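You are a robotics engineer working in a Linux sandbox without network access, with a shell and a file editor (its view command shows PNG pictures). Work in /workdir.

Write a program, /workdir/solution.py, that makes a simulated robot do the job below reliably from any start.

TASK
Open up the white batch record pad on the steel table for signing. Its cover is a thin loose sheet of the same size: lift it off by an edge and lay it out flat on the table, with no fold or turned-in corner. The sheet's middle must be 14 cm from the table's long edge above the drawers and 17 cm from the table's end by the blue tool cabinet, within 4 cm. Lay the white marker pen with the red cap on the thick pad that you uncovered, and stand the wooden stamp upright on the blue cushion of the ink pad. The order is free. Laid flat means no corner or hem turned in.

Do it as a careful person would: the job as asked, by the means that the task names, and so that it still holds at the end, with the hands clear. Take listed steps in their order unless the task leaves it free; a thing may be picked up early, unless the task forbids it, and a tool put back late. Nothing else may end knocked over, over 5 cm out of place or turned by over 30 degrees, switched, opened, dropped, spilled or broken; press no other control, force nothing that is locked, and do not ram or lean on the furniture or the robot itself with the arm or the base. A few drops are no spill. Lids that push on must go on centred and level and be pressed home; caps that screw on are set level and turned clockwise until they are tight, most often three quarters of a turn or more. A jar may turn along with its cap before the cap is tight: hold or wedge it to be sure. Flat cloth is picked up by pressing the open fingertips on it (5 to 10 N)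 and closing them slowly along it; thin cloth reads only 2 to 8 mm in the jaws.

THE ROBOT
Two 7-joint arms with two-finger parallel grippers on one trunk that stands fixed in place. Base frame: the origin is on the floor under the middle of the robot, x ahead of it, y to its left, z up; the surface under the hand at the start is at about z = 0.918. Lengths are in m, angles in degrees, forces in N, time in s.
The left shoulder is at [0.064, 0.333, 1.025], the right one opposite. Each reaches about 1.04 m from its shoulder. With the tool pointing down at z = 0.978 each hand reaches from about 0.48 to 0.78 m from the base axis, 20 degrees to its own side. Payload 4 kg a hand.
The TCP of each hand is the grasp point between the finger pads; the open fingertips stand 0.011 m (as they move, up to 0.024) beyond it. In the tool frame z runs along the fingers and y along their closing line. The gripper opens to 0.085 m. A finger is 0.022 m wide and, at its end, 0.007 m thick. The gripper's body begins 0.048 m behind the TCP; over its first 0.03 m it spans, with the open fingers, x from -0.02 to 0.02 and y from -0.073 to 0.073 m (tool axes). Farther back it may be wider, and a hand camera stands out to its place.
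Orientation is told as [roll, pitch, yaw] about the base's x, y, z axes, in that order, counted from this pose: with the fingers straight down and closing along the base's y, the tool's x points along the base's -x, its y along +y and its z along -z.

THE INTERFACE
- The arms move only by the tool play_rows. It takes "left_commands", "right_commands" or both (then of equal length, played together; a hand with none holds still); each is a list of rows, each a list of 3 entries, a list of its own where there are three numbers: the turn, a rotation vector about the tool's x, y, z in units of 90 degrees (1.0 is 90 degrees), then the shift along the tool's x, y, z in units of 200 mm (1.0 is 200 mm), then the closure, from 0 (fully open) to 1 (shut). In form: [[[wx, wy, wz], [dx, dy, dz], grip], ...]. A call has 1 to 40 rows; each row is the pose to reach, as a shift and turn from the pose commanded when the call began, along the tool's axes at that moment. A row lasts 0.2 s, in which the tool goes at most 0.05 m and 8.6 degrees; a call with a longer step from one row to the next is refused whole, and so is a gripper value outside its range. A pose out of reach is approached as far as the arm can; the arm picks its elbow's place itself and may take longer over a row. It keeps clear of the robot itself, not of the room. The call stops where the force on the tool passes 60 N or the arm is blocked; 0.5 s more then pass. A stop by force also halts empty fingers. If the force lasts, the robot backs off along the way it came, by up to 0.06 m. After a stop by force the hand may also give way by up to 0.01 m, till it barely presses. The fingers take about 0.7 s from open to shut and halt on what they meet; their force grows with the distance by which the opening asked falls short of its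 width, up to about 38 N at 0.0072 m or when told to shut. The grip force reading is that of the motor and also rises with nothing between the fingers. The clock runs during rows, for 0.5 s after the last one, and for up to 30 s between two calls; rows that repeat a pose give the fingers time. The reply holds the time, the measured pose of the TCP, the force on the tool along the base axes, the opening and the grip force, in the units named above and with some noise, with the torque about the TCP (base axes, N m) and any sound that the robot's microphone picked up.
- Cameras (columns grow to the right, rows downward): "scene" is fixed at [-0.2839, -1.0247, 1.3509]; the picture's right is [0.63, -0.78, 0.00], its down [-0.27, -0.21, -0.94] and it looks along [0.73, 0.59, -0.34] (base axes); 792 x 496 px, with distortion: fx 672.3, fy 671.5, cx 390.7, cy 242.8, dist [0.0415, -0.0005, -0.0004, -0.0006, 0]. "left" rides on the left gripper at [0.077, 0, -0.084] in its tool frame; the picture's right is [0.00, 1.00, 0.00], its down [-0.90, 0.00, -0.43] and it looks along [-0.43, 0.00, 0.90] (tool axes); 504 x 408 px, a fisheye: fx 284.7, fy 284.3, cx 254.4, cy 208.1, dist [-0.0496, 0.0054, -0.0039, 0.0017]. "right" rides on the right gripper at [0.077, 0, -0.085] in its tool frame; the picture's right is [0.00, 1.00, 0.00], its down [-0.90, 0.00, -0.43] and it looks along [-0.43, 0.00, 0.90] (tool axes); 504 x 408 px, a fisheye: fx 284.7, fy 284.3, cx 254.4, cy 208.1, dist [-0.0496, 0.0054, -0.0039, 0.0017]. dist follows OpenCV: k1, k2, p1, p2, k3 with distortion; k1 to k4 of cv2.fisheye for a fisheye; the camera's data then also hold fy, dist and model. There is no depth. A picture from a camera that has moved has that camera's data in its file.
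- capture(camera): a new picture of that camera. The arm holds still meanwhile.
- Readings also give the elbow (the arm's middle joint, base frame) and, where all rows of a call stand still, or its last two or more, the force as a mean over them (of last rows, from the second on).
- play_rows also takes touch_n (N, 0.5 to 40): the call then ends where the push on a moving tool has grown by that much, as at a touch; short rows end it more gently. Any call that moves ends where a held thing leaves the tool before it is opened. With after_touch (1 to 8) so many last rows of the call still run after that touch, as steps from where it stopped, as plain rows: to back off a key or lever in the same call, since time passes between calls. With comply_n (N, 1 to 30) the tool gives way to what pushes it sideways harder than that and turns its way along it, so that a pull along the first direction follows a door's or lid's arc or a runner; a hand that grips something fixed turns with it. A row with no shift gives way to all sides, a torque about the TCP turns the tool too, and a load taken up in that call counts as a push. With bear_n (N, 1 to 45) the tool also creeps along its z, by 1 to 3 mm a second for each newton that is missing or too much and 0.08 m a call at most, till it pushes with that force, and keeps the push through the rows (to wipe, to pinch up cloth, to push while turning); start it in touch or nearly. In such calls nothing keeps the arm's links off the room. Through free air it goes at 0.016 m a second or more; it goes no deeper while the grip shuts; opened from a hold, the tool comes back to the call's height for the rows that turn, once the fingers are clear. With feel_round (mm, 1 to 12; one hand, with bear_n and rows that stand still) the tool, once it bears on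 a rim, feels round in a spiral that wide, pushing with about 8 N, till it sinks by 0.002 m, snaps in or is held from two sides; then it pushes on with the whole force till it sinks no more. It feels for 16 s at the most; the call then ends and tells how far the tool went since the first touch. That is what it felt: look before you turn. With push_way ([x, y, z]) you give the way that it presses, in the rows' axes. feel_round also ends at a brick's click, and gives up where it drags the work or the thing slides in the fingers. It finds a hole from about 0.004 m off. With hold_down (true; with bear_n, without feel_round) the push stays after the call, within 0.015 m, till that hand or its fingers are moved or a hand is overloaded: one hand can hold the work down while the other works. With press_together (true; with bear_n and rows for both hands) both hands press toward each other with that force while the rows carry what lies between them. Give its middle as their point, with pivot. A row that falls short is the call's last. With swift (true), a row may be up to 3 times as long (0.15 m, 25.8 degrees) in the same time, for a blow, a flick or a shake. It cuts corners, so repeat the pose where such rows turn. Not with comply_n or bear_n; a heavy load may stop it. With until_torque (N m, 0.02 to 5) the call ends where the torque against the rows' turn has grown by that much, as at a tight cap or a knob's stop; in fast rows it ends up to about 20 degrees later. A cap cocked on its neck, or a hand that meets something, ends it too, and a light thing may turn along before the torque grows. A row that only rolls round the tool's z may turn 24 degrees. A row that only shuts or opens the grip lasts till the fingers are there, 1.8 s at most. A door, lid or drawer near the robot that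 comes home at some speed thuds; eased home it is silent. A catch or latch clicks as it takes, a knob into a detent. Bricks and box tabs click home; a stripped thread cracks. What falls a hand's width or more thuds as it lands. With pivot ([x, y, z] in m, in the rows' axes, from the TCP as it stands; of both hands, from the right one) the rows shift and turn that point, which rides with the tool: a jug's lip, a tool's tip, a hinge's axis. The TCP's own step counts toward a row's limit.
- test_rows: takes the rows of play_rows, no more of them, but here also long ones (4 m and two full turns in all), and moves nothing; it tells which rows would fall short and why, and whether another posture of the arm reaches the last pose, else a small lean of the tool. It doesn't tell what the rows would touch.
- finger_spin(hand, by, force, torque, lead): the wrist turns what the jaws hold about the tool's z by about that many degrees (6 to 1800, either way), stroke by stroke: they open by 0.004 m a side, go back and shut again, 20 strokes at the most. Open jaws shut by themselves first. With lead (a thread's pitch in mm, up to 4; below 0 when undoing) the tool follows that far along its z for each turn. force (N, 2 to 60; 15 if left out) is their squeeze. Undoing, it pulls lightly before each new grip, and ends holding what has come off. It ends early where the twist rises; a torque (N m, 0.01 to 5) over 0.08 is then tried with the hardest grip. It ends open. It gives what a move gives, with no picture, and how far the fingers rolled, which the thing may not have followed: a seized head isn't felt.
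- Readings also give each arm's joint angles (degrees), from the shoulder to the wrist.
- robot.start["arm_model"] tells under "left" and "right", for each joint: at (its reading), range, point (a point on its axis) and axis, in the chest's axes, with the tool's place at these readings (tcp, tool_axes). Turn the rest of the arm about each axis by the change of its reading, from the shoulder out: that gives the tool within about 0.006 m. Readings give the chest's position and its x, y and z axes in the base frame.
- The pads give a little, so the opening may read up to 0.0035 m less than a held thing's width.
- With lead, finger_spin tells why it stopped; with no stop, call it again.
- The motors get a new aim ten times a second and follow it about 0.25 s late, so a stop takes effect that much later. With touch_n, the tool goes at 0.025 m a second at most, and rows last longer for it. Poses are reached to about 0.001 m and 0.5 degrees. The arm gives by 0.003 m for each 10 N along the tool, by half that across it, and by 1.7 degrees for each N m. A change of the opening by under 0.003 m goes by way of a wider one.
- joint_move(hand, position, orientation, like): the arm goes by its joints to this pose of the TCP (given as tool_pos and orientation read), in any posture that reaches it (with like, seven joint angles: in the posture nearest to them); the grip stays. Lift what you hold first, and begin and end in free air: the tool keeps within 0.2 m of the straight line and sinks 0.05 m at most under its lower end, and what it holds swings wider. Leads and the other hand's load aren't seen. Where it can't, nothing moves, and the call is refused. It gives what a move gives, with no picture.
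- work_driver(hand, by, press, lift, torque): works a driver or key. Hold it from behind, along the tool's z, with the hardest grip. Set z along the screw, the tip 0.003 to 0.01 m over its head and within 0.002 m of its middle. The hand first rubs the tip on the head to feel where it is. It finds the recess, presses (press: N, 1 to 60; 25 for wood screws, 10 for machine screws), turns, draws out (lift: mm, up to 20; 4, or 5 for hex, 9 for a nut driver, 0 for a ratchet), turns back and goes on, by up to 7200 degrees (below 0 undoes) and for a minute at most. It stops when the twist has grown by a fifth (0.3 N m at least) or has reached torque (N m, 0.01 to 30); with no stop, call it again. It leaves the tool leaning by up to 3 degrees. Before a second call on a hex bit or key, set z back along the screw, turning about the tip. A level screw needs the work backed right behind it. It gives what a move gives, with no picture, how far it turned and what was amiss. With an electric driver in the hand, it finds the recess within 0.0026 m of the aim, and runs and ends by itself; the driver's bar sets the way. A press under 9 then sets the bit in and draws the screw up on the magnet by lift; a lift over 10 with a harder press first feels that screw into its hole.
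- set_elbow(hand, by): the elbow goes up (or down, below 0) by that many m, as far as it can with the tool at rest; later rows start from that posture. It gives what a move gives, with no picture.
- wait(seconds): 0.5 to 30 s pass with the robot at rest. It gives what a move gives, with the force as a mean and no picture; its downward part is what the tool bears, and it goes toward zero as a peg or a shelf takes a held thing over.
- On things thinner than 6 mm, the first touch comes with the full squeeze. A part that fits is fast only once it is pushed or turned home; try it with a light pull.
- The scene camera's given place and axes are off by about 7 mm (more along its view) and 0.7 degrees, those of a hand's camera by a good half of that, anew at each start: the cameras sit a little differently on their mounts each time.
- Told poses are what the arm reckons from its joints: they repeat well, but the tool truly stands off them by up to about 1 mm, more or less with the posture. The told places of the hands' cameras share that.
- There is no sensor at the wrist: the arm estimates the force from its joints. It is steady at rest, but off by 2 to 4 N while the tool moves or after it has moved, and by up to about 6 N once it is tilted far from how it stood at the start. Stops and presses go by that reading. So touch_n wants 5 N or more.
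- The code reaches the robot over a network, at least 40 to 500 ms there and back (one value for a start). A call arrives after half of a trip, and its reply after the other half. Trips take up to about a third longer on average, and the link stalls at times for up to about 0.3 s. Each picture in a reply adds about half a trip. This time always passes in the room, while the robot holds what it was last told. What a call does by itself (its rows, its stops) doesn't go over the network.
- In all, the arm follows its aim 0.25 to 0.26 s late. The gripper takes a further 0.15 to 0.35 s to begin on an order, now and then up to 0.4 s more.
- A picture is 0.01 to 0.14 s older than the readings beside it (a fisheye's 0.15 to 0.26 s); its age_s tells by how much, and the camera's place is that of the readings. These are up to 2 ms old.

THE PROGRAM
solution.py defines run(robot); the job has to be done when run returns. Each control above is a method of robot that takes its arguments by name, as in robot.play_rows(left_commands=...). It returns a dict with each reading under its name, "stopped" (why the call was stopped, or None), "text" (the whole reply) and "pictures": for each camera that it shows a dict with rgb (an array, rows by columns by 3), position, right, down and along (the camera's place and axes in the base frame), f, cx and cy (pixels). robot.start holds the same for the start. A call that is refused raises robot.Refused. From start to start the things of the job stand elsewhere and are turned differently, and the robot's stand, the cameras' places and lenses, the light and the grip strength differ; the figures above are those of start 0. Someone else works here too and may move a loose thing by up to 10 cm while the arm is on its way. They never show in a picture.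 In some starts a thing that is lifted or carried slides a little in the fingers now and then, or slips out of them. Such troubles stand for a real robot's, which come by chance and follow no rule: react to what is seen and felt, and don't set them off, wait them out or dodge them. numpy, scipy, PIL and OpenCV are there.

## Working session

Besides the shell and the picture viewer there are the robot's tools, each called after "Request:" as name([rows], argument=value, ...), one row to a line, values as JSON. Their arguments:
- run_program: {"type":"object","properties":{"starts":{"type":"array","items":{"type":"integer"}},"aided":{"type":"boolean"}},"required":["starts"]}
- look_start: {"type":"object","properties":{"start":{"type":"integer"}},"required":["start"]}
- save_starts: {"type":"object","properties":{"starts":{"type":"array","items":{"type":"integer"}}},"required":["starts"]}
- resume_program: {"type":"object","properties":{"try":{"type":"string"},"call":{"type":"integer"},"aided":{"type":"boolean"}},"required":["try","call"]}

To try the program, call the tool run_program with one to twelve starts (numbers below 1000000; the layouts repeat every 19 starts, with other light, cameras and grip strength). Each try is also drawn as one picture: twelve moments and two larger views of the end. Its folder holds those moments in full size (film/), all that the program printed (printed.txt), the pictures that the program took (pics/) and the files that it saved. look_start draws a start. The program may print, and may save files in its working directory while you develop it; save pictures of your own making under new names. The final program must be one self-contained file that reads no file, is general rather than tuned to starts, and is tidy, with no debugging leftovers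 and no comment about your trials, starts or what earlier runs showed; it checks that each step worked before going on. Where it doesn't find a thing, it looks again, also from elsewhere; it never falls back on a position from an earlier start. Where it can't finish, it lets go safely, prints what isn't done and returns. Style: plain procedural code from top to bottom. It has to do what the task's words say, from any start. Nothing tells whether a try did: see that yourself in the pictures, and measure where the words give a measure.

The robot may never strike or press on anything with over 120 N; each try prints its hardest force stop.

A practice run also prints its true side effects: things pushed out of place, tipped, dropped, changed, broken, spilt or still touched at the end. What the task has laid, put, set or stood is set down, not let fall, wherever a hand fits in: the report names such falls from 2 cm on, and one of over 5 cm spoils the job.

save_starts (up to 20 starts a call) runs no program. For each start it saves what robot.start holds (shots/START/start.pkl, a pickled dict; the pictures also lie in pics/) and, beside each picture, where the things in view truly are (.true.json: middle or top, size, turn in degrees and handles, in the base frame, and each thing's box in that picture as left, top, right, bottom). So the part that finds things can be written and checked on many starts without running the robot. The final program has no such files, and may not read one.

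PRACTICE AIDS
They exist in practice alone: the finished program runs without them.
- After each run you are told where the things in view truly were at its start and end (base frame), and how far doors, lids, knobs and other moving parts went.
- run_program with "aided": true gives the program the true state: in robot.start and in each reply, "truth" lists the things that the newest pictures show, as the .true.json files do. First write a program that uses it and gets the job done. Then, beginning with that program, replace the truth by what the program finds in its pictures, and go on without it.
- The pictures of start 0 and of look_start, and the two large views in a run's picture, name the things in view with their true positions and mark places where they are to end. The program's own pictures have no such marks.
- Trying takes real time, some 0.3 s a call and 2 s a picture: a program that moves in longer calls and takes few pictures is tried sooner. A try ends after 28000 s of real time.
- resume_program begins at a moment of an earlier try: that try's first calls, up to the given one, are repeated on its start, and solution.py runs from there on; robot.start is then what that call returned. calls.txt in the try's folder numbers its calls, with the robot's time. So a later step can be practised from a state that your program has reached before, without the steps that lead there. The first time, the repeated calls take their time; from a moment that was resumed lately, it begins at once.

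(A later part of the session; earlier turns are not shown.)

Request:
run_program(starts=[100,101,102,103,104,105,106,107,108,109])

```text
start 100: the program ran to its end; ended at 225 s after 107 calls; force stops 0; side effects: none; picture: runs/033_start100/film.png
truly, at the start (base frame, m): batch record sheet middle [0.37, -0.58, 0.925], its own corners [[0.318, -0.506, 0.925], [0.318, -0.654, 0.925], [0.423, -0.654, 0.925], [0.423, -0.506, 0.925]], 100% lying open; steel table top [0.47, -0.07, 0.918], turned 0.0 degrees; marker pen middle [0.527, -0.307, 0.927], turned -104.0 degrees; batch record pad middle [0.37, -0.58, 0.921], turned 90.0 degrees; rubber stamp middle [0.671, -0.236, 0.957], turned 131.0 degrees; ink pad top [0.335, -0.088, 0.932], turned -167.0 degrees; gold cap middle [0.571, 0.03, 1.007], turned -75.0 degrees; gold cap middle [0.56, -0.09, 1.007], turned -103.0 degrees; reject bottle middle [0.571, 0.03, 0.964], turned -75.0 degrees; sample bottle middle [0.56, -0.09, 0.964], turned -103.0 degrees; gold cap middle [0.659, -0.021, 1.007], turned -75.0 degrees; gold cap middle [0.58, 0.159, 1.007], turned -99.0 degrees; gold cap middle [0.671, 0.109, 1.007], turned -108.0 degrees; ink pad middle [0.343, -0.123, 0.926], turned -167.0 degrees; sample bottle middle [0.659, -0.021, 0.964], turned -75.0 degrees; white bottle middle [0.58, 0.159, 0.964], turned -99.0 degrees
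truly, at the end (base frame, m): batch record sheet middle [0.372, -0.798, 0.919], its own corners [[0.32, -0.724, 0.918], [0.319, -0.872, 0.918], [0.424, -0.873, 0.918], [0.425, -0.725, 0.918]], 100% lying open; steel table top [0.47, -0.07, 0.918], turned 0.0 degrees; marker pen middle [0.368, -0.582, 0.934], turned -90.0 degrees; batch record pad middle [0.37, -0.58, 0.921], turned 90.0 degrees; rubber stamp middle [0.335, -0.087, 0.971], turned -169.0 degrees; ink pad top [0.335, -0.088, 0.932], turned -167.0 degrees; jog button middle [0.557, -0.595, 0.982], slid to -0.0 (shut 0.0, open 0.004); stop button middle [0.557, -0.53, 0.982], slid to -0.0 (shut 0.0, open 0.004); counter reset button middle [0.557, -0.66, 0.982], slid to -0.0 (shut 0.0, open 0.004); start button middle [0.557, -0.465, 0.982], slid to -0.0 (shut 0.0, open 0.004); carton belt switch middle [0.559, -0.72, 0.986], turned to 0.0 degrees (shut 0.0, open 90.0); direction switch middle [0.645, -0.565, 0.986], turned to 0.0 degrees (shut 0.0, open 90.0); gold cap middle [0.562, 0.271, 1.007], turned -114.0 degrees; speed dial middle [0.645, -0.475, 0.986], turned to 45.0 degrees (shut 0.0, open 90.0); gold cap middle [0.546, 0.421, 1.011], turned -89.0 degrees; emergency stop middle [0.569, -0.84, 1.005], slid to 0.0 (shut 0.0, open 0.008)
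truly, parts that move: start button slides from 0 (shut) to 4 (open) mm: -0 at the start, -0 to -0 on the way, -0 at the end; stop button slides from 0 (shut) to 4 (open) mm: -0 at the start, -0 to -0 on the way, -0 at the end; jog button slides from 0 (shut) to 4 (open) mm: -0 at the start, -0 to -0 on the way, -0 at the end; speed dial turns from 0 (shut) to 90 (open) degrees: 45 at the start, 45 to 45 on the way, 45 at the end; direction switch turns from 0 (shut) to 90 (open) degrees: 0 at the start, 0 to 0 on the way, 0 at the end; counter reset button slides from 0 (shut) to 4 (open) mm: -0 at the start, -0 to -0 on the way, -0 at the end; carton belt switch turns from 0 (shut) to 90 (open) degrees: 0 at the start, 0 to 0 on the way, 0 at the end; emergency stop slides from 0 (shut) to 8 (open) mm: 0 at the start, 0 to 0 on the way, 0 at the end
Done: the cover lies flat in its place
Done: the stamp stands on the cushion
Done: the marker lies on the open pad

start 101: the program ran to its end; ended at 244 s after 119 calls; force stops 0; side effects: none; picture: runs/033_start101/film.png
truly, at the start (base frame, m): batch record sheet middle [0.42, -0.58, 0.925], its own corners [[0.368, -0.506, 0.925], [0.368, -0.654, 0.925], [0.473, -0.654, 0.925], [0.473, -0.506, 0.925]], 100% lying open; steel table top [0.52, -0.07, 0.918], turned 0.0 degrees; marker pen middle [0.334, -0.356, 0.927], turned 71.0 degrees; batch record pad middle [0.42, -0.58, 0.921], turned 90.0 degrees; rubber stamp middle [0.593, -0.175, 0.957], turned -13.0 degrees; ink pad top [0.355, -0.043, 0.932], turned -155.0 degrees; gold cap middle [0.621, 0.03, 1.007], turned -75.0 degrees; gold cap middle [0.61, -0.09, 1.007], turned -103.0 degrees; reject bottle middle [0.621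, 0.03, 0.964], turned -75.0 degrees; sample bottle middle [0.61, -0.09, 0.964], turned -103.0 degrees; ink pad middle [0.37, -0.076, 0.926], turned -155.0 degrees; gold cap middle [0.63, 0.159, 1.007], turned -99.0 degrees; gold cap middle [0.709, -0.021, 1.007], turned -75.0 degrees; start button middle [0.607, -0.465, 0.982], slid to -0.0 (shut 0.0, open 0.004); stop button middle [0.607, -0.53, 0.982], slid to -0.0 (shut 0.0, open 0.004); white bottle middle [0.63, 0.159, 0.964], turned -99.0 degrees
truly, at the end (base frame, m): batch record sheet middle [0.424, -0.798, 0.918], its own corners [[0.373, -0.724, 0.918], [0.371, -0.872, 0.918], [0.476, -0.873, 0.918], [0.478, -0.725, 0.918]], 100% lying open; steel table top [0.52, -0.07, 0.918], turned 0.0 degrees; marker pen middle [0.423, -0.582, 0.934], turned 90.0 degrees; batch record pad middle [0.42, -0.58, 0.921], turned 90.0 degrees; rubber stamp middle [0.355, -0.044, 0.971], turned 24.0 degrees; ink pad top [0.355, -0.043, 0.932], turned -155.0 degrees; jog button middle [0.607, -0.595, 0.982], slid to -0.0 (shut 0.0, open 0.004); stop button middle [0.607, -0.53, 0.982], slid to -0.0 (shut 0.0, open 0.004); counter reset button middle [0.607, -0.66, 0.982], slid to -0.0 (shut 0.0, open 0.004); start button middle [0.607, -0.465, 0.982], slid to -0.0 (shut 0.0, open 0.004); carton belt switch middle [0.609, -0.72, 0.986], turned to 0.0 degrees (shut 0.0, open 90.0); direction switch middle [0.695, -0.565, 0.986], turned to 0.0 degrees (shut 0.0, open 90.0); speed dial middle [0.695, -0.475, 0.986], turned to 45.0 degrees (shut 0.0, open 90.0); emergency stop middle [0.619, -0.84, 1.005], slid to 0.0 (shut 0.0, open 0.008); gold cap middle [0.612, 0.271, 1.007], turned -114.0 degrees; right table drawer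 middle [0.432, -0.5, 0.761], slid to 0.0 (shut 0.0, open 0.3)
truly, parts that move: start button slides from 0 (shut) to 4 (open) mm: -0 at the start, -0 to -0 on the way, -0 at the end; stop button slides from 0 (shut) to 4 (open) mm: -0 at the start, -0 to -0 on the way, -0 at the end; jog button slides from 0 (shut) to 4 (open) mm: -0 at the start, -0 to -0 on the way, -0 at the end; speed dial turns from 0 (shut) to 90 (open) degrees: 45 at the start, 45 to 45 on the way, 45 at the end; direction switch turns from 0 (shut) to 90 (open) degrees: 0 at the start, 0 to 0 on the way, 0 at the end; counter reset button slides from 0 (shut) to 4 (open) mm: -0 at the start, -0 to -0 on the way, -0 at the end; carton belt switch turns from 0 (shut) to 90 (open) degrees: 0 at the start, 0 to 0 on the way, 0 at the end; emergency stop slides from 0 (shut) to 8 (open) mm: 0 at the start, 0 to 0 on the way, 0 at the end
Done: the cover lies flat in its place
Done: the stamp stands on the cushion
Done: the marker lies on the open pad

start 102: the program ran to its end; ended at 230 s after 107 calls; force stops 0; side effects: none; picture: runs/033_start102/film.png
truly, at the start (base frame, m): batch record sheet middle [0.37, -0.58, 0.925], its own corners [[0.318, -0.506, 0.925], [0.318, -0.654, 0.925], [0.423, -0.654, 0.925], [0.423, -0.506, 0.925]], 100% lying open; steel table top [0.47, -0.07, 0.918], turned 0.0 degrees; marker pen middle [0.439, -0.314, 0.927], turned 132.0 degrees; batch record pad middle [0.37, -0.58, 0.921], turned 90.0 degrees; rubber stamp middle [0.412, -0.124, 0.957], turned -29.0 degrees; ink pad top [0.28, -0.216, 0.932], turned -16.0 degrees; gold cap middle [0.56, -0.09, 1.007], turned -103.0 degrees; gold cap middle [0.571, 0.03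, 1.007], turned -75.0 degrees; sample bottle middle [0.56, -0.09, 0.964], turned -103.0 degrees; reject bottle middle [0.571, 0.03, 0.964], turned -75.0 degrees; ink pad middle [0.29, -0.181, 0.926], turned -16.0 degrees; gold cap middle [0.58, 0.159, 1.007], turned -99.0 degrees; gold cap middle [0.659, -0.021, 1.007], turned -75.0 degrees; white bottle middle [0.58, 0.159, 0.964], turned -99.0 degrees; sample bottle middle [0.659, -0.021, 0.964], turned -75.0 degrees; gold cap middle [0.671, 0.109, 1.007], turned -108.0 degrees
truly, at the end (base frame, m): batch record sheet middle [0.372, -0.797, 0.918], its own corners [[0.32, -0.723, 0.918], [0.319, -0.871, 0.918], [0.424, -0.871, 0.918], [0.425, -0.723, 0.918]], 100% lying open; steel table top [0.47, -0.07, 0.918], turned 0.0 degrees; marker pen middle [0.372, -0.583, 0.934], turned 90.0 degrees; batch record pad middle [0.37, -0.58, 0.921], turned 90.0 degrees; rubber stamp middle [0.281, -0.217, 0.971], turned -17.0 degrees; ink pad top [0.28, -0.216, 0.932], turned -16.0 degrees; jog button middle [0.557, -0.595, 0.982], slid to -0.0 (shut 0.0, open 0.004); stop button middle [0.557, -0.53, 0.982], slid to -0.0 (shut 0.0, open 0.004); counter reset button middle [0.557, -0.66, 0.982], slid to -0.0 (shut 0.0, open 0.004); start button middle [0.557, -0.465, 0.982], slid to -0.0 (shut 0.0, open 0.004); carton belt switch middle [0.559, -0.72, 0.986], turned to 0.0 degrees (shut 0.0, open 90.0); direction switch middle [0.645, -0.565, 0.986], turned to 0.0 degrees (shut 0.0, open 90.0); gold cap middle [0.562, 0.271, 1.007], turned -114.0 degrees; speed dial middle [0.645, -0.475, 0.986], turned to 45.0 degrees (shut 0.0, open 90.0); gold cap middle [0.546, 0.421, 1.011], turned -89.0 degrees; emergency stop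 middle [0.569, -0.84, 1.005], slid to 0.0 (shut 0.0, open 0.008)
truly, parts that move: start button slides from 0 (shut) to 4 (open) mm: -0 at the start, -0 to -0 on the way, -0 at the end; stop button slides from 0 (shut) to 4 (open) mm: -0 at the start, -0 to -0 on the way, -0 at the end; speed dial turns from 0 (shut) to 90 (open) degrees: 45 at the start, 45 to 45 on the way, 45 at the end; jog button slides from 0 (shut) to 4 (open) mm: -0 at the start, -0 to -0 on the way, -0 at the end; direction switch turns from 0 (shut) to 90 (open) degrees: 0 at the start, 0 to 0 on the way, 0 at the end; counter reset button slides from 0 (shut) to 4 (open) mm: -0 at the start, -0 to -0 on the way, -0 at the end; carton belt switch turns from 0 (shut) to 90 (open) degrees: 0 at the start, 0 to 0 on the way, 0 at the end; emergency stop slides from 0 (shut) to 8 (open) mm: 0 at the start, 0 to 0 on the way, 0 at the end
Done: the cover lies flat in its place
Done: the stamp stands on the cushion
Done: the marker lies on the open pad

start 103: the program ran to its end; ended at 242 s after 107 calls; force stops 0; side effects: none; picture: runs/033_start103/film.png
truly, at the start (base frame, m): batch record sheet middle [0.42, -0.58, 0.925], its own corners [[0.368, -0.506, 0.925], [0.368, -0.654, 0.925], [0.473, -0.654, 0.925], [0.473, -0.506, 0.925]], 100% lying open; steel table top [0.52, -0.07, 0.918], turned 0.0 degrees; marker pen middle [0.573, -0.383, 0.927], turned -144.0 degrees; batch record pad middle [0.42, -0.58, 0.921], turned 90.0 degrees; rubber stamp middle [0.484, -0.238, 0.957], turned -74.0 degrees; ink pad top [0.428, -0.031, 0.932], turned -154.0 degrees; ink pad middle [0.444, -0.064, 0.926], turned -154.0 degrees; gold cap middle [0.621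, 0.03, 1.007], turned -75.0 degrees; gold cap middle [0.61, -0.09, 1.007], turned -103.0 degrees; reject bottle middle [0.621, 0.03, 0.964], turned -75.0 degrees; sample bottle middle [0.61, -0.09, 0.964], turned -103.0 degrees; start button middle [0.607, -0.465, 0.982], slid to -0.0 (shut 0.0, open 0.004); gold cap middle [0.63, 0.159, 1.007], turned -99.0 degrees; stop button middle [0.607, -0.53, 0.982], slid to -0.0 (shut 0.0, open 0.004); white bottle middle [0.63, 0.159, 0.964], turned -99.0 degrees; gold cap middle [0.709, -0.021, 1.007], turned -75.0 degrees
truly, at the end (base frame, m): batch record sheet middle [0.424, -0.798, 0.918], its own corners [[0.373, -0.723, 0.918], [0.371, -0.871, 0.918], [0.476, -0.872, 0.918], [0.478, -0.724, 0.918]], 100% lying open; steel table top [0.52, -0.07, 0.918], turned 0.0 degrees; marker pen middle [0.42, -0.578, 0.934], turned -90.0 degrees; batch record pad middle [0.421, -0.58, 0.921], turned 90.0 degrees; rubber stamp middle [0.431, -0.029, 0.971], turned -155.0 degrees; ink pad top [0.428, -0.031, 0.932], turned -154.0 degrees; jog button middle [0.607, -0.595, 0.982], slid to -0.0 (shut 0.0, open 0.004); stop button middle [0.607, -0.53, 0.982], slid to -0.0 (shut 0.0, open 0.004); counter reset button middle [0.607, -0.66, 0.982], slid to -0.0 (shut 0.0, open 0.004); start button middle [0.607, -0.465, 0.982], slid to -0.0 (shut 0.0, open 0.004); carton belt switch middle [0.609, -0.72, 0.986], turned to 0.0 degrees (shut 0.0, open 90.0); direction switch middle [0.695, -0.565, 0.986], turned to 0.0 degrees (shut 0.0, open 90.0); speed dial middle [0.695, -0.475, 0.986], turned to 45.0 degrees (shut 0.0, open 90.0); right table drawer middle [0.432, -0.5, 0.761], slid to 0.0 (shut 0.0, open 0.3); emergency stop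 middle [0.619, -0.84, 1.005], slid to 0.0 (shut 0.0, open 0.008); gold cap middle [0.596, 0.421, 1.011], turned -89.0 degrees
truly, parts that move: start button slides from 0 (shut) to 4 (open) mm: -0 at the start, -0 to -0 on the way, -0 at the end; stop button slides from 0 (shut) to 4 (open) mm: -0 at the start, -0 to -0 on the way, -0 at the end; jog button slides from 0 (shut) to 4 (open) mm: -0 at the start, -0 to -0 on the way, -0 at the end; speed dial turns from 0 (shut) to 90 (open) degrees: 45 at the start, 45 to 45 on the way, 45 at the end; direction switch turns from 0 (shut) to 90 (open) degrees: 0 at the start, 0 to 0 on the way, 0 at the end; counter reset button slides from 0 (shut) to 4 (open) mm: -0 at the start, -0 to -0 on the way, -0 at the end; carton belt switch turns from 0 (shut) to 90 (open) degrees: 0 at the start, 0 to 0 on the way, 0 at the end; emergency stop slides from 0 (shut) to 8 (open) mm: 0 at the start, 0 to 0 on the way, 0 at the end
Done: the cover lies flat in its place
Done: the stamp stands on the cushion
Done: the marker lies on the open pad

start 104: the program ran to its end; ended at 253 s after 128 calls; force stops 0; side effects: none; picture: runs/033_start104/film.png
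truly, at the start (base frame, m): batch record sheet middle [0.42, -0.58, 0.925], its own corners [[0.368, -0.506, 0.925], [0.368, -0.654, 0.925], [0.473, -0.654, 0.925], [0.473, -0.506, 0.925]], 100% lying open; steel table top [0.52, -0.07, 0.918], turned 0.0 degrees; marker pen middle [0.366, -0.351, 0.927], turned 89.0 degrees; batch record pad middle [0.42, -0.58, 0.921], turned 90.0 degrees; rubber stamp middle [0.651, -0.35, 0.957], turned 46.0 degrees; ink pad top [0.433, -0.134, 0.932], turned -78.0 degrees; gold cap middle [0.61, -0.09, 1.007], turned -103.0 degrees; ink pad middle [0.468, -0.126, 0.926], turned -78.0 degrees; gold cap middle [0.621, 0.03, 1.007], turned -75.0 degrees; start button middle [0.607, -0.465, 0.982], slid to -0.0 (shut 0.0, open 0.004); sample bottle middle [0.61, -0.09, 0.964], turned -103.0 degrees; stop button middle [0.607, -0.53, 0.982], slid to -0.0 (shut 0.0, open 0.004); reject bottle middle [0.621, 0.03, 0.964], turned -75.0 degrees; gold cap middle [0.63, 0.159, 1.007], turned -99.0 degrees; jog button middle [0.607, -0.595, 0.982], slid to -0.0 (shut 0.0, open 0.004); gold cap middle [0.709, -0.021, 1.007], turned -75.0 degrees
truly, at the end (base frame, m): batch record sheet middle [0.419, -0.802, 0.919], its own corners [[0.368, -0.728, 0.918], [0.366, -0.875, 0.919], [0.471, -0.877, 0.918], [0.473, -0.729, 0.918]], 100% lying open; steel table top [0.52, -0.07, 0.918], turned 0.0 degrees; marker pen middle [0.424, -0.583, 0.934], turned 90.0 degrees; batch record pad middle [0.421, -0.58, 0.921], turned 90.0 degrees; rubber stamp middle [0.435, -0.135, 0.971], turned 101.0 degrees; ink pad top [0.433, -0.134, 0.932], turned -78.0 degrees; jog button middle [0.607, -0.595, 0.982], slid to -0.0 (shut 0.0, open 0.004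); stop button middle [0.607, -0.53, 0.982], slid to -0.0 (shut 0.0, open 0.004); counter reset button middle [0.607, -0.66, 0.982], slid to -0.0 (shut 0.0, open 0.004); start button middle [0.607, -0.465, 0.982], slid to -0.0 (shut 0.0, open 0.004); carton belt switch middle [0.609, -0.72, 0.986], turned to 0.0 degrees (shut 0.0, open 90.0); direction switch middle [0.695, -0.565, 0.986], turned to 0.0 degrees (shut 0.0, open 90.0); speed dial middle [0.695, -0.475, 0.986], turned to 45.0 degrees (shut 0.0, open 90.0); gold cap middle [0.612, 0.271, 1.007], turned -114.0 degrees; emergency stop middle [0.619, -0.84, 1.005], slid to 0.0 (shut 0.0, open 0.008); right table drawer middle [0.432, -0.5, 0.761], slid to 0.0 (shut 0.0, open 0.3)
truly, parts that move: start button slides from 0 (shut) to 4 (open) mm: -0 at the start, -0 to -0 on the way, -0 at the end; stop button slides from 0 (shut) to 4 (open) mm: -0 at the start, -0 to -0 on the way, -0 at the end; jog button slides from 0 (shut) to 4 (open) mm: -0 at the start, -0 to -0 on the way, -0 at the end; speed dial turns from 0 (shut) to 90 (open) degrees: 45 at the start, 45 to 45 on the way, 45 at the end; direction switch turns from 0 (shut) to 90 (open) degrees: 0 at the start, 0 to 0 on the way, 0 at the end; counter reset button slides from 0 (shut) to 4 (open) mm: -0 at the start, -0 to -0 on the way, -0 at the end; carton belt switch turns from 0 (shut) to 90 (open) degrees: 0 at the start, 0 to 0 on the way, 0 at the end; emergency stop slides from 0 (shut) to 8 (open) mm: 0 at the start, 0 to 0 on the way, 0 at the end
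Done: the cover lies flat in its place
Done: the stamp stands on the cushion
Done: the marker lies on the open pad

start 105: the program ran to its end; ended at 227 s after 128 calls; force stops 0; side effects: none; picture: runs/033_start105/film.png
truly, at the start (base frame, m): batch record sheet middle [0.42, -0.53, 0.925], its own corners [[0.368, -0.456, 0.925], [0.368, -0.604, 0.925], [0.473, -0.604, 0.925], [0.473, -0.456, 0.925]], 100% lying open; steel table top [0.52, -0.02, 0.918], turned 0.0 degrees; marker pen middle [0.315, -0.35, 0.927], turned 86.0 degrees; batch record pad middle [0.42, -0.53, 0.921], turned 90.0 degrees; rubber stamp middle [0.377, -0.281, 0.957], turned -153.0 degrees; ink pad top [0.481, -0.142, 0.932], turned -6.0 degrees; ink pad middle [0.485, -0.106, 0.926], turned -6.0 degrees; gold cap middle [0.61, -0.04, 1.007], turned -103.0 degrees; stop button middle [0.607, -0.48, 0.982], slid to -0.0 (shut 0.0, open 0.004); jog button middle [0.607, -0.545, 0.982], slid to -0.0 (shut 0.0, open 0.004); gold cap middle [0.621, 0.08, 1.007], turned -75.0 degrees; sample bottle middle [0.61, -0.04, 0.964], turned -103.0 degrees; start button middle [0.607, -0.415, 0.982], slid to -0.0 (shut 0.0, open 0.004); counter reset button middle [0.607, -0.61, 0.982], slid to -0.0 (shut 0.0, open 0.004); reject bottle middle [0.621, 0.08, 0.964], turned -75.0 degrees; carton belt switch middle [0.609, -0.67, 0.986], turned to 0.0 degrees (shut 0.0, open 90.0)
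truly, at the end (base frame, m): batch record sheet middle [0.425, -0.746, 0.918], its own corners [[0.373, -0.672, 0.918], [0.371, -0.82, 0.918], [0.476, -0.821, 0.918], [0.478, -0.673, 0.918]], 100% lying open; steel table top [0.52, -0.02, 0.918], turned 0.0 degrees; marker pen middle [0.423, -0.534, 0.934], turned 90.0 degrees; batch record pad middle [0.42, -0.53, 0.921], turned 90.0 degrees; rubber stamp middle [0.484, -0.143, 0.971], turned 174.0 degrees; ink pad top [0.481, -0.142, 0.932], turned -6.0 degrees; jog button middle [0.607, -0.545, 0.982], slid to -0.0 (shut 0.0, open 0.004); stop button middle [0.607, -0.48, 0.982], slid to -0.0 (shut 0.0, open 0.004); counter reset button middle [0.607, -0.61, 0.982], slid to -0.0 (shut 0.0, open 0.004); start button middle [0.607, -0.415, 0.982], slid to -0.0 (shut 0.0, open 0.004); carton belt switch middle [0.609, -0.67, 0.986], turned to 0.0 degrees (shut 0.0, open 90.0); direction switch middle [0.695, -0.515, 0.986], turned to 0.0 degrees (shut 0.0, open 90.0); speed dial middle [0.695, -0.425, 0.986], turned to 45.0 degrees (shut 0.0, open 90.0); emergency stop middle [0.619, -0.79, 1.005], slid to 0.0 (shut 0.0, open 0.008); right table drawer middle [0.432, -0.45, 0.761], slid to 0.0 (shut 0.0, open 0.3); gold cap middle [0.596, 0.471, 1.011], turned -89.0 degrees
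truly, parts that move: stop button slides from 0 (shut) to 4 (open) mm: -0 at the start, -0 to -0 on the way, -0 at the end; jog button slides from 0 (shut) to 4 (open) mm: -0 at the start, -0 to -0 on the way, -0 at the end; start button slides from 0 (shut) to 4 (open) mm: -0 at the start, -0 to -0 on the way, -0 at the end; counter reset button slides from 0 (shut) to 4 (open) mm: -0 at the start, -0 to -0 on the way, -0 at the end; carton belt switch turns from 0 (shut) to 90 (open) degrees: 0 at the start, 0 to 0 on the way, 0 at the end; direction switch turns from 0 (shut) to 90 (open) degrees: 0 at the start, 0 to 0 on the way, 0 at the end; speed dial turns from 0 (shut) to 90 (open) degrees: 45 at the start, 45 to 45 on the way, 45 at the end; emergency stop slides from 0 (shut) to 8 (open) mm: 0 at the start, 0 to 0 on the way, 0 at the end
Done: the cover lies flat in its place
Done: the stamp stands on the cushion
Done: the marker lies on the open pad

start 106: the program ran to its end; ended at 235 s after 128 calls; force stops 0; side effects: none; picture: runs/033_start106/film.png
truly, at the start (base frame, m): batch record sheet middle [0.42, -0.53, 0.925], its own corners [[0.368, -0.456, 0.925], [0.368, -0.604, 0.925], [0.473, -0.604, 0.925], [0.473, -0.456, 0.925]], 100% lying open; steel table top [0.52, -0.02, 0.918], turned 0.0 degrees; marker pen middle [0.443, -0.343, 0.927], turned -154.0 degrees; batch record pad middle [0.42, -0.53, 0.921], turned 90.0 degrees; rubber stamp middle [0.656, -0.314, 0.957], turned -108.0 degrees; ink pad top [0.509, -0.211, 0.932], turned 48.0 degrees; gold cap middle [0.61, -0.04, 1.007], turned -103.0 degrees; ink pad middle [0.482, -0.187, 0.926], turned 48.0 degrees; sample bottle middle [0.61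, -0.04, 0.964], turned -103.0 degrees; gold cap middle [0.621, 0.08, 1.007], turned -75.0 degrees; start button middle [0.607, -0.415, 0.982], slid to -0.0 (shut 0.0, open 0.004); reject bottle middle [0.621, 0.08, 0.964], turned -75.0 degrees; stop button middle [0.607, -0.48, 0.982], slid to -0.0 (shut 0.0, open 0.004); jog button middle [0.607, -0.545, 0.982], slid to -0.0 (shut 0.0, open 0.004); gold cap middle [0.709, 0.029, 1.007], turned -75.0 degrees; counter reset button middle [0.607, -0.61, 0.982], slid to -0.0 (shut 0.0, open 0.004)
truly, at the end (base frame, m): batch record sheet middle [0.419, -0.745, 0.918], its own corners [[0.367, -0.671, 0.918], [0.366, -0.819, 0.918], [0.471, -0.819, 0.918], [0.472, -0.671, 0.918]], 100% lying open; steel table top [0.52, -0.02, 0.918], turned 0.0 degrees; marker pen middle [0.418, -0.527, 0.934], turned -90.0 degrees; batch record pad middle [0.42, -0.53, 0.921], turned 90.0 degrees; rubber stamp middle [0.51, -0.21, 0.971], turned -132.0 degrees; ink pad top [0.509, -0.211, 0.932], turned 48.0 degrees; jog button middle [0.607, -0.545, 0.982], slid to -0.0 (shut 0.0, open 0.004); stop button middle [0.607, -0.48, 0.982], slid to -0.0 (shut 0.0, open 0.004); counter reset button middle [0.607, -0.61, 0.982], slid to -0.0 (shut 0.0, open 0.004); start button middle [0.607, -0.415, 0.982], slid to -0.0 (shut 0.0, open 0.004); carton belt switch middle [0.609, -0.67, 0.986], turned to 0.0 degrees (shut 0.0, open 90.0); direction switch middle [0.695, -0.515, 0.986], turned to 0.0 degrees (shut 0.0, open 90.0); speed dial middle [0.695, -0.425, 0.986], turned to 45.0 degrees (shut 0.0, open 90.0); gold cap middle [0.612, 0.321, 1.007], turned -114.0 degrees; right table drawer middle [0.432, -0.45, 0.761], slid to 0.0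 (shut 0.0, open 0.3); emergency stop middle [0.619, -0.79, 1.005], slid to 0.0 (shut 0.0, open 0.008)
truly, parts that move: start button slides from 0 (shut) to 4 (open) mm: -0 at the start, -0 to -0 on the way, -0 at the end; stop button slides from 0 (shut) to 4 (open) mm: -0 at the start, -0 to -0 on the way, -0 at the end; jog button slides from 0 (shut) to 4 (open) mm: -0 at the start, -0 to -0 on the way, -0 at the end; counter reset button slides from 0 (shut) to 4 (open) mm: -0 at the start, -0 to -0 on the way, -0 at the end; speed dial turns from 0 (shut) to 90 (open) degrees: 45 at the start, 45 to 45 on the way, 45 at the end; direction switch turns from 0 (shut) to 90 (open) degrees: 0 at the start, 0 to 0 on the way, 0 at the end; carton belt switch turns from 0 (shut) to 90 (open) degrees: 0 at the start, 0 to 0 on the way, 0 at the end; emergency stop slides from 0 (shut) to 8 (open) mm: 0 at the start, 0 to 0 on the way, 0 at the end
Done: the cover lies flat in its place
Done: the stamp stands on the cushion
Done: the marker lies on the open pad

start 107: the program ran to its end; ended at 222 s after 123 calls; force stops 0; side effects: none; picture: runs/033_start107/film.png
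truly, at the start (base frame, m): batch record sheet middle [0.37, -0.58, 0.925], its own corners [[0.318, -0.506, 0.925], [0.318, -0.654, 0.925], [0.423, -0.654, 0.925], [0.423, -0.506, 0.925]], 100% lying open; steel table top [0.47, -0.07, 0.918], turned 0.0 degrees; marker pen middle [0.43, -0.36, 0.927], turned -85.0 degrees; batch record pad middle [0.37, -0.58, 0.921], turned 90.0 degrees; rubber stamp middle [0.346, -0.331, 0.957], turned 34.0 degrees; ink pad top [0.343, -0.036, 0.932], turned 83.0 degrees; gold cap middle [0.56, -0.09, 1.007], turned -103.0 degrees; gold cap middle [0.571, 0.03, 1.007], turned -75.0 degrees; sample bottle middle [0.56, -0.09, 0.964], turned -103.0 degrees; reject bottle middle [0.571, 0.03, 0.964], turned -75.0 degrees; gold cap middle [0.659, -0.021, 1.007], turned -75.0 degrees; gold cap middle [0.58, 0.159, 1.007], turned -99.0 degrees; ink pad middle [0.307, -0.031, 0.926], turned 83.0 degrees; sample bottle middle [0.659, -0.021, 0.964], turned -75.0 degrees; gold cap middle [0.671, 0.109, 1.007], turned -108.0 degrees; white bottle middle [0.58, 0.159, 0.964], turned -99.0 degrees
truly, at the end (base frame, m): batch record sheet middle [0.369, -0.796, 0.918], its own corners [[0.316, -0.723, 0.918], [0.317, -0.871, 0.918], [0.422, -0.869, 0.918], [0.421, -0.721, 0.918]], 100% lying open; steel table top [0.47, -0.07, 0.918], turned 0.0 degrees; marker pen middle [0.368, -0.582, 0.935], turned -90.0 degrees; batch record pad middle [0.371, -0.58, 0.921], turned 90.0 degrees; rubber stamp middle [0.344, -0.034, 0.971], turned 83.0 degrees; ink pad top [0.343, -0.036, 0.932], turned 83.0 degrees; jog button middle [0.557, -0.595, 0.982], slid to -0.0 (shut 0.0, open 0.004); stop button middle [0.557, -0.53, 0.982], slid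 to -0.0 (shut 0.0, open 0.004); counter reset button middle [0.557, -0.66, 0.982], slid to -0.0 (shut 0.0, open 0.004); start button middle [0.557, -0.465, 0.982], slid to -0.0 (shut 0.0, open 0.004); carton belt switch middle [0.559, -0.72, 0.986], turned to 0.0 degrees (shut 0.0, open 90.0); direction switch middle [0.645, -0.565, 0.986], turned to 0.0 degrees (shut 0.0, open 90.0); gold cap middle [0.562, 0.271, 1.007], turned -114.0 degrees; speed dial middle [0.645, -0.475, 0.986], turned to 45.0 degrees (shut 0.0, open 90.0); gold cap middle [0.546, 0.421, 1.011], turned -89.0 degrees; emergency stop middle [0.569, -0.84, 1.005], slid to 0.0 (shut 0.0, open 0.008)
truly, parts that move: start button slides from 0 (shut) to 4 (open) mm: -0 at the start, -0 to -0 on the way, -0 at the end; stop button slides from 0 (shut) to 4 (open) mm: -0 at the start, -0 to -0 on the way, -0 at the end; speed dial turns from 0 (shut) to 90 (open) degrees: 45 at the start, 45 to 45 on the way, 45 at the end; jog button slides from 0 (shut) to 4 (open) mm: -0 at the start, -0 to -0 on the way, -0 at the end; direction switch turns from 0 (shut) to 90 (open) degrees: 0 at the start, 0 to 0 on the way, 0 at the end; counter reset button slides from 0 (shut) to 4 (open) mm: -0 at the start, -0 to -0 on the way, -0 at the end; carton belt switch turns from 0 (shut) to 90 (open) degrees: 0 at the start, 0 to 0 on the way, 0 at the end; emergency stop slides from 0 (shut) to 8 (open) mm: 0 at the start, 0 to 0 on the way, 0 at the end
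Done: the cover lies flat in its place
Done: the stamp stands on the cushion
Done: the marker lies on the open pad

start 108: the program ran to its end; ended at 218 s after 107 calls; force stops 0; side effects: none; picture: runs/033_start108/film.png
truly, at the start (base frame, m): batch record sheet middle [0.42, -0.63, 0.925], its own corners [[0.368, -0.556, 0.925], [0.368, -0.704, 0.925], [0.473, -0.704, 0.925], [0.473, -0.556, 0.925]], 100% lying open; steel table top [0.52, -0.12, 0.918], turned 0.0 degrees; marker pen middle [0.368, -0.445, 0.927], turned 136.0 degrees; batch record pad middle [0.42, -0.63, 0.921], turned 90.0 degrees; rubber stamp middle [0.626, -0.335, 0.957], turned 4.0 degrees; ink pad top [0.381, -0.182, 0.932], turned -113.0 degrees; ink pad middle [0.414, -0.196, 0.926], turned -113.0 degrees; gold cap middle [0.621, -0.02, 1.007], turned -75.0 degrees; gold cap middle [0.61, -0.14, 1.007], turned -103.0 degrees; reject bottle middle [0.621, -0.02, 0.964], turned -75.0 degrees; sample bottle middle [0.61, -0.14, 0.964], turned -103.0 degrees; gold cap middle [0.63, 0.109, 1.007], turned -99.0 degrees; white bottle middle [0.63, 0.109, 0.964], turned -99.0 degrees; gold cap middle [0.709, -0.071, 1.007], turned -75.0 degrees; start button middle [0.607, -0.515, 0.982], slid to -0.0 (shut 0.0, open 0.004); gold cap middle [0.612, 0.221, 1.007], turned -114.0 degrees
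truly, at the end (base frame, m): batch record sheet middle [0.422, -0.847, 0.918], its own corners [[0.368, -0.774, 0.918], [0.371, -0.922, 0.918], [0.476, -0.92, 0.918], [0.473, -0.772, 0.918]], 100% lying open; steel table top [0.52, -0.12, 0.918], turned 0.0 degrees; marker pen middle [0.423, -0.633, 0.934], turned 90.0 degrees; batch record pad middle [0.42, -0.63, 0.921], turned 90.0 degrees; rubber stamp middle [0.381, -0.179, 0.971], turned 67.0 degrees; ink pad top [0.381, -0.182, 0.932], turned -113.0 degrees; jog button middle [0.607, -0.645, 0.982], slid to -0.0 (shut 0.0, open 0.004); stop button middle [0.607, -0.58, 0.982], slid to -0.0 (shut 0.0, open 0.004); counter reset button middle [0.607, -0.71, 0.982], slid to -0.0 (shut 0.0, open 0.004); start button middle [0.607, -0.515, 0.982], slid to -0.0 (shut 0.0, open 0.004); carton belt switch middle [0.609, -0.77, 0.986], turned to 0.0 degrees (shut 0.0, open 90.0); direction switch middle [0.695, -0.615, 0.986], turned to 0.0 degrees (shut 0.0, open 90.0); speed dial middle [0.695, -0.525, 0.986], turned to 45.0 degrees (shut 0.0, open 90.0); gold cap middle [0.596, 0.371, 1.011], turned -89.0 degrees; right table drawer middle [0.432, -0.55, 0.761], slid to 0.0 (shut 0.0, open 0.3); gold cap middle [0.612, 0.221, 1.007], turned -114.0 degrees
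truly, parts that move: start button slides from 0 (shut) to 4 (open) mm: -0 at the start, -0 to -0 on the way, -0 at the end; stop button slides from 0 (shut) to 4 (open) mm: -0 at the start, -0 to -0 on the way, -0 at the end; speed dial turns from 0 (shut) to 90 (open) degrees: 45 at the start, 45 to 45 on the way, 45 at the end; jog button slides from 0 (shut) to 4 (open) mm: -0 at the start, -0 to -0 on the way, -0 at the end; direction switch turns from 0 (shut) to 90 (open) degrees: 0 at the start, 0 to 0 on the way, 0 at the end; counter reset button slides from 0 (shut) to 4 (open) mm: -0 at the start, -0 to -0 on the way, -0 at the end; carton belt switch turns from 0 (shut) to 90 (open) degrees: 0 at the start, 0 to 0 on the way, 0 at the end; emergency stop slides from 0 (shut) to 8 (open) mm: 0 at the start, 0 to 0 on the way, 0 at the end
Done: the cover lies flat in its place
Done: the stamp stands on the cushion
Done: the marker lies on the open pad

start 109: the program ran to its end; ended at 214 s after 107 calls; force stops 0; side effects: none; picture: runs/033_start109/film.png
truly, at the start (base frame, m): batch record sheet middle [0.47, -0.58, 0.925], its own corners [[0.418, -0.506, 0.925], [0.418, -0.654, 0.925], [0.523, -0.654, 0.925], [0.523, -0.506, 0.925]], 100% lying open; steel table top [0.57, -0.07, 0.918], turned 0.0 degrees; marker pen middle [0.63, -0.25, 0.927], turned -6.0 degrees; batch record pad middle [0.47, -0.58, 0.921], turned 90.0 degrees; rubber stamp middle [0.477, -0.457, 0.957], turned -43.0 degrees; ink pad top [0.436, -0.27, 0.932], turned 43.0 degrees; ink pad middle [0.411, -0.244, 0.926], turned 43.0 degrees; gold cap middle [0.66, -0.09, 1.007], turned -103.0 degrees; sample bottle middle [0.66, -0.09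, 0.964], turned -103.0 degrees; gold cap middle [0.671, 0.03, 1.007], turned -75.0 degrees; reject bottle middle [0.671, 0.03, 0.964], turned -75.0 degrees; gold cap middle [0.68, 0.159, 1.007], turned -99.0 degrees; gold cap middle [0.759, -0.021, 1.007], turned -75.0 degrees; white bottle middle [0.68, 0.159, 0.964], turned -99.0 degrees; sample bottle middle [0.759, -0.021, 0.964], turned -75.0 degrees
truly, at the end (base frame, m): batch record sheet middle [0.476, -0.797, 0.918], its own corners [[0.423, -0.723, 0.918], [0.424, -0.871, 0.918], [0.529, -0.871, 0.918], [0.528, -0.723, 0.918]], 100% lying open; steel table top [0.57, -0.07, 0.918], turned 0.0 degrees; marker pen middle [0.472, -0.581, 0.934], turned -90.0 degrees; batch record pad middle [0.47, -0.58, 0.921], turned 90.0 degrees; rubber stamp middle [0.438, -0.269, 0.971], turned 43.0 degrees; ink pad top [0.436, -0.27, 0.932], turned 43.0 degrees; jog button middle [0.657, -0.595, 0.982], slid to -0.0 (shut 0.0, open 0.004); stop button middle [0.657, -0.53, 0.982], slid to -0.0 (shut 0.0, open 0.004); counter reset button middle [0.657, -0.66, 0.982], slid to -0.0 (shut 0.0, open 0.004); start button middle [0.657, -0.465, 0.982], slid to -0.0 (shut 0.0, open 0.004); carton belt switch middle [0.659, -0.72, 0.986], turned to 0.0 degrees (shut 0.0, open 90.0); direction switch middle [0.745, -0.565, 0.986], turned to 0.0 degrees (shut 0.0, open 90.0); speed dial middle [0.745, -0.475, 0.986], turned to 45.0 degrees (shut 0.0, open 90.0); right table drawer middle [0.482, -0.5, 0.761], slid to 0.0 (shut 0.0, open 0.3); emergency stop middle [0.669, -0.84, 1.005], slid to 0.0 (shut 0.0, open 0.008); ink pad middle [0.411, -0.244, 0.926], turned 43.0 degrees
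truly, parts that move: start button slides from 0 (shut) to 4 (open) mm: -0 at the start, -0 to -0 on the way, -0 at the end; stop button slides from 0 (shut) to 4 (open) mm: -0 at the start, -0 to -0 on the way, -0 at the end; speed dial turns from 0 (shut) to 90 (open) degrees: 45 at the start, 45 to 45 on the way, 45 at the end; jog button slides from 0 (shut) to 4 (open) mm: -0 at the start, -0 to -0 on the way, -0 at the end; direction switch turns from 0 (shut) to 90 (open) degrees: 0 at the start, 0 to 0 on the way, 0 at the end; counter reset button slides from 0 (shut) to 4 (open) mm: -0 at the start, -0 to -0 on the way, -0 at the end; carton belt switch turns from 0 (shut) to 90 (open) degrees: 0 at the start, 0 to 0 on the way, 0 at the end; emergency stop slides from 0 (shut) to 8 (open) mm: 0 at the start, 0 to 0 on the way, 0 at the end
Done: the cover lies flat in its place
Done: the stamp stands on the cushion
Done: the marker lies on the open pad
```

```bash
cd /workdir; for s in 101 104 105 106 107; do echo "== $s"; grep -v "^grasp\|^carry\|^goal\|^calib\|^cushion\|^pad" runs/033_start$s/log.txt | grep -v "the force on the tool changed" | sed -e 's/ F \[[^]]*\]//' -e 's/ off \[[^]]*\]//' | cut -c1-130 | awk 'NR>3' | grep "left\|search\|^cover\|^overh\|lean 4\|lean 5\|^marker\|^stamp" | tr '\n' ';' | sed 's/  */ /g' | cut -c1-2600; echo; done
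```

```text
== 101
cover [0.4207, -0.58] -90.9 0.92 ;overhang None;cover [0.4061, -0.6102] -90.4 0.89 ;overhang 0.014738675923532209; t112 [0.3386, -0.6096, 0.9457] yaw 90 lean 43 p -0 w 0.0200 f 0.0 {'touch_n': 5} stopped in row 13 (right hand): the force on th; t114 [0.3491, -0.6102, 0.9462] yaw 90 lean 43 p 0 w 0.0200 f 0.1 {'touch_n': 15} ; t115 [0.3515, -0.6096, 0.9479] yaw 90 lean 48 p 0 w 0.0200 f 0.1 {'touch_n': 15} ; t117 [0.3517, -0.6101, 0.948] yaw 90 lean 48 p 0 w 0.0012 f 28.7 ; t119 [0.3542, -0.6099, 0.9733] yaw 90 lean 48 p 0 w 0.0012 f 28.9 ; t125 [0.3899, -0.7989, 1.046] yaw 90 lean 55 p 0 w 0.0012 f 28.8 ; t130 [0.3542, -0.7988, 0.9514] yaw 90 lean 55 p 0 w 0.0012 f 28.6 {'touch_n': 10} ;cover [0.4244, -0.7987] -91.5 0.90 ;stamp [0.5939, -0.1752] -11.8 0.96 ;stamp [0.5945, -0.1758] -12.0 0.93 ;stamp [0.3564, -0.0439] 25.0 0.96 ;marker [0.3354, -0.3539] 70.2 0.94 ;marker [0.3348, -0.3533] 70.2 0.92 ; t199 [0.4214, -0.5802, 0.9759] yaw 89 lean 0 p -0 w 0.0000 f 22.8 stopped in row 1 (right hand): the held thing left the tool;;marker [0.4219, -0.5825] 89.1 0.94 ;marker [0.4219, -0.5825] 89.1 0.94 ;marker [0.422, -0.5823] 89.2 0.94 ;marker [0.4221, -0.5825] 89.0 0.91 ;marker [0.4226, -0.5806] 89.1 0.94 ;cover [0.4248, -0.7986] -91.1 0.90 ;stamp [0.3562, -0.0444] 24.9 0.96 ;marker [0.4225, -0.5804] 89.2 0.94 ;

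== 104
cover [0.421, -0.5794] -91.0 0.92 ;overhang None;cover [0.4052, -0.6091] -90.4 0.88 ;overhang 0.015866208385679963; t103 [0.3376, -0.6086, 0.9457] yaw 90 lean 43 p 0 w 0.0201 f 0.0 {'touch_n': 5} stopped in row 13 (right hand): the force on the; t105 [0.348, -0.6088, 0.9461] yaw 90 lean 43 p 0 w 0.0201 f 0.0 {'touch_n': 15} ; t106 [0.3511, -0.6086, 0.949] yaw 89 lean 48 p -0 w 0.0205 f 0.1 {'touch_n': 15} ; t108 [0.3514, -0.6085, 0.949] yaw 89 lean 48 p -0 w 0.0000 f 25.7 ; t110 [0.3544, -0.6082, 0.9742] yaw 89 lean 48 p -0 w 0.0000 f 25.9 ;cover [0.422, -0.6091] -91.4 0.90 ;overhang -0.0021373193555998403;cover [0.4045, -0.6098] -91.2 0.89 ;overhang 0.015386959586093471; t143 [0.3376, -0.609, 0.946] yaw 89 lean 43 p 0 w 0.0201 f 0.0 {'touch_n': 5} stopped in row 12 (right hand): the force on the t; t144 [0.3467, -0.6092, 0.9461] yaw 89 lean 43 p 0 w 0.0201 f 0.1 {'touch_n': 15} ; t146 [0.3502, -0.6096, 0.9487] yaw 89 lean 48 p -0 w 0.0205 f 0.0 {'touch_n': 15} ; t147 [0.3502, -0.6095, 0.9486] yaw 89 lean 48 p -0 w 0.0012 f 34.6 ; t149 [0.3534, -0.6086, 0.9737] yaw 89 lean 48 p -0 w 0.0012 f 35.1 ; t155 [0.3873, -0.8008, 1.0474] yaw 89 lean 55 p -0 w 0.0012 f 35.1 ; t160 [0.3523, -0.8004, 0.9513] yaw 89 lean 55 p 0 w 0.0012 f 34.6 {'touch_n': 10} ;cover [0.4198, -0.8022] -91.4 0.90 ;stamp [0.6524, -0.3511] 45.8 0.97 ;stamp [0.6528, -0.3512] 46.8 0.97 ;stamp [0.4355, -0.1348] 101.5 0.95 ;marker [0.3663, -0.3497] 88.1 0.94 ;marker [0.3651, -0.3484] 87.8 0.91 ;marker [0.4245, -0.5814] 89.1 0.94 ;cover [0.4204, -0.8023] -91.3 0.90 ;stamp [0.4354, -0.1347] 101.4 0.96 ;marker [0.4249, -0.5809] 89.1 0.94 ;

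== 105
cover [0.4205, -0.5313] -90.4 0.91 ;overhang None;cover [0.406, -0.5616] -90.1 0.88 ;overhang 0.014907825540130237; t94 [0.3386, -0.5617, 0.9463] yaw 90 lean 43 p -0 w 0.0199 f 0.0 {'touch_n': 5} stopped in row 12 (right hand): the force on the; t96 [0.3497, -0.5611, 0.9465] yaw 90 lean 43 p -0 w 0.0199 f 0.0 {'touch_n': 15} ; t97 [0.352, -0.5617, 0.949] yaw 90 lean 48 p 0 w 0.0199 f 0.0 {'touch_n': 15} ; t98 [0.3518, -0.5616, 0.9489] yaw 90 lean 48 p 0 w 0.0000 f 33.1 ; t100 [0.3547, -0.5611, 0.9739] yaw 90 lean 48 p 0 w 0.0000 f 33.6 ;cover [0.4178, -0.5621] -90.5 0.90 ;overhang 0.0021652302096469445;cover [0.4066, -0.5628] -90.4 0.88 ;overhang 0.01386085754159907; t132 [0.3388, -0.5626, 0.9461] yaw 90 lean 43 p -0 w 0.0199 f 0.0 {'touch_n': 5} stopped in row 10 (right hand): the force on th; t133 [0.3504, -0.5623, 0.9461] yaw 90 lean 43 p -0 w 0.0199 f 0.1 {'touch_n': 15} ; t135 [0.3514, -0.5626, 0.9495] yaw 90 lean 48 p -0 w 0.0199 f 0.0 {'touch_n': 15} ; t136 [0.3514, -0.5627, 0.9494] yaw 90 lean 48 p -0 w 0.0011 f 43.6 ; t138 [0.3551, -0.5629, 0.9741] yaw 90 lean 48 p -0 w 0.0011 f 43.8 ; t144 [0.3882, -0.749, 1.0473] yaw 90 lean 55 p 0 w 0.0011 f 43.7 ; t149 [0.3555, -0.7475, 0.9511] yaw 89 lean 55 p 0 w 0.0011 f 43.8 {'touch_n': 10} ;cover [0.4248, -0.7472] -91.0 0.89 ;stamp [0.3776, -0.2831] 27.3 0.98 ;stamp [0.3772, -0.2831] 26.9 0.97 ;stamp [0.4845, -0.1442] -5.6 0.94 ;marker [0.3156, -0.3497] 85.8 0.94 ;marker [0.315, -0.3483] 86.0 0.92 ;marker [0.4232, -0.5341] 90.2 0.94 ;cover [0.4251, -0.748] -91.1 0.89 ;stamp [0.4845, -0.1448] -4.0 0.94 ;marker [0.4229, -0.5341] 90.3 0.94 ;

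== 106
cover [0.4199, -0.529] -90.2 0.91 ;overhang None;cover [0.4053, -0.5594] -90.0 0.89 ;overhang 0.014329852283302011; t93 [0.3374, -0.5597, 0.9462] yaw 90 lean 43 p 0 w 0.0200 f 0.1 {'touch_n': 5} stopped in row 13 (right hand): the force on the ; t95 [0.3486, -0.5596, 0.9461] yaw 90 lean 43 p -0 w 0.0200 f 0.1 {'touch_n': 15} ; t96 [0.3508, -0.5599, 0.9491] yaw 90 lean 48 p 0 w 0.0200 f 0.1 {'touch_n': 15} ; t98 [0.3507, -0.5598, 0.9492] yaw 90 lean 48 p 0 w 0.0000 f 17.1 ; t100 [0.3534, -0.5597, 0.9739] yaw 90 lean 48 p 0 w 0.0000 f 17.1 ;cover [0.415, -0.5604] -90.3 0.88 ;overhang 0.003995604070912698;cover [0.4047, -0.5613] -90.3 0.89 ;overhang 0.014468430709371826; t131 [0.3371, -0.5612, 0.9461] yaw 90 lean 43 p -0 w 0.0200 f 0.1 {'touch_n': 5} stopped in row 12 (right hand): the force on th; t133 [0.348, -0.5611, 0.9461] yaw 90 lean 43 p -0 w 0.0203 f 0.0 {'touch_n': 15} ; t135 [0.3504, -0.5617, 0.9494] yaw 90 lean 48 p 0 w 0.0203 f 0.0 {'touch_n': 15} ; t136 [0.3504, -0.5616, 0.9493] yaw 90 lean 48 p 0 w 0.0016 f 22.0 ; t138 [0.3533, -0.5617, 0.9742] yaw 90 lean 48 p 0 w 0.0016 f 21.7 ; t144 [0.3863, -0.7445, 1.0465] yaw 90 lean 55 p -0 w 0.0016 f 21.7 ; t148 [0.3522, -0.7443, 0.9511] yaw 90 lean 55 p -0 w 0.0016 f 21.9 {'touch_n': 10} ;cover [0.4169, -0.7441] -90.2 0.90 ;stamp [0.6502, -0.3042] 79.8 0.82 ;stamp [0.6557, -0.3134] 71.2 0.98 ;stamp [0.6556, -0.3136] 72.2 0.98 ;stamp [0.5095, -0.2094] 48.2 0.94 ;marker [0.4438, -0.349] -153.7 0.88 ;marker [0.4416, -0.3434] -153.9 0.94 ;marker [0.4412, -0.3442] -154.1 0.92 ;marker [0.4186, -0.5248] -90.5 0.95 ;cover [0.4177, -0.744] -90.7 0.89 ;stamp [0.5095, -0.2099] 48.0 0.95 ;marker [0.4189, -0.5238] -90.5 0.95 ;

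== 107
cover [0.3679, -0.5804] -90.6 0.93 ;overhang None;cover [0.3534, -0.6104] -89.8 0.90 ;overhang 0.01633440415132119; t94 [0.2859, -0.6108, 0.9459] yaw 90 lean 43 p 0 w 0.0199 f 0.1 {'touch_n': 5} stopped in row 12 (right hand): the force on the ; t96 [0.2962, -0.6103, 0.9462] yaw 90 lean 43 p 0 w 0.0199 f 0.1 {'touch_n': 15} ; t97 [0.2993, -0.6109, 0.9489] yaw 90 lean 48 p -0 w 0.0199 f 0.0 {'touch_n': 15} ; t98 [0.2993, -0.6109, 0.9489] yaw 90 lean 48 p -0 w 0.0012 f 32.8 ; t100 [0.3017, -0.6105, 0.9739] yaw 90 lean 48 p 0 w 0.0012 f 32.6 ; t106 [0.335, -0.7975, 1.0459] yaw 90 lean 55 p 0 w 0.0012 f 32.8 ; t111 [0.2997, -0.7974, 0.9524] yaw 90 lean 55 p 0 w 0.0012 f 32.6 {'touch_n': 10} ;cover [0.3664, -0.7963] -89.7 0.91 ;stamp [0.3437, -0.3315] 33.6 0.98 ;stamp [0.3429, -0.3313] 33.9 0.98 ;stamp [0.3434, -0.0335] 83.6 0.96 ;marker [0.4292, -0.3588] -85.4 0.94 ;marker [0.4301, -0.3564] -85.7 0.90 ;marker [0.3718, -0.2801] -93.4 0.92 ;marker [0.3721, -0.2797] -92.6 0.94 ;marker [0.3721, -0.2799] -92.9 0.93 ;marker [0.3678, -0.5799] -90.0 0.94 ;cover [0.367, -0.7965] -89.7 0.91 ;stamp [0.3436, -0.0335] 83.2 0.96 ;marker [0.3681, -0.5803] -90.1 0.95 ;
```

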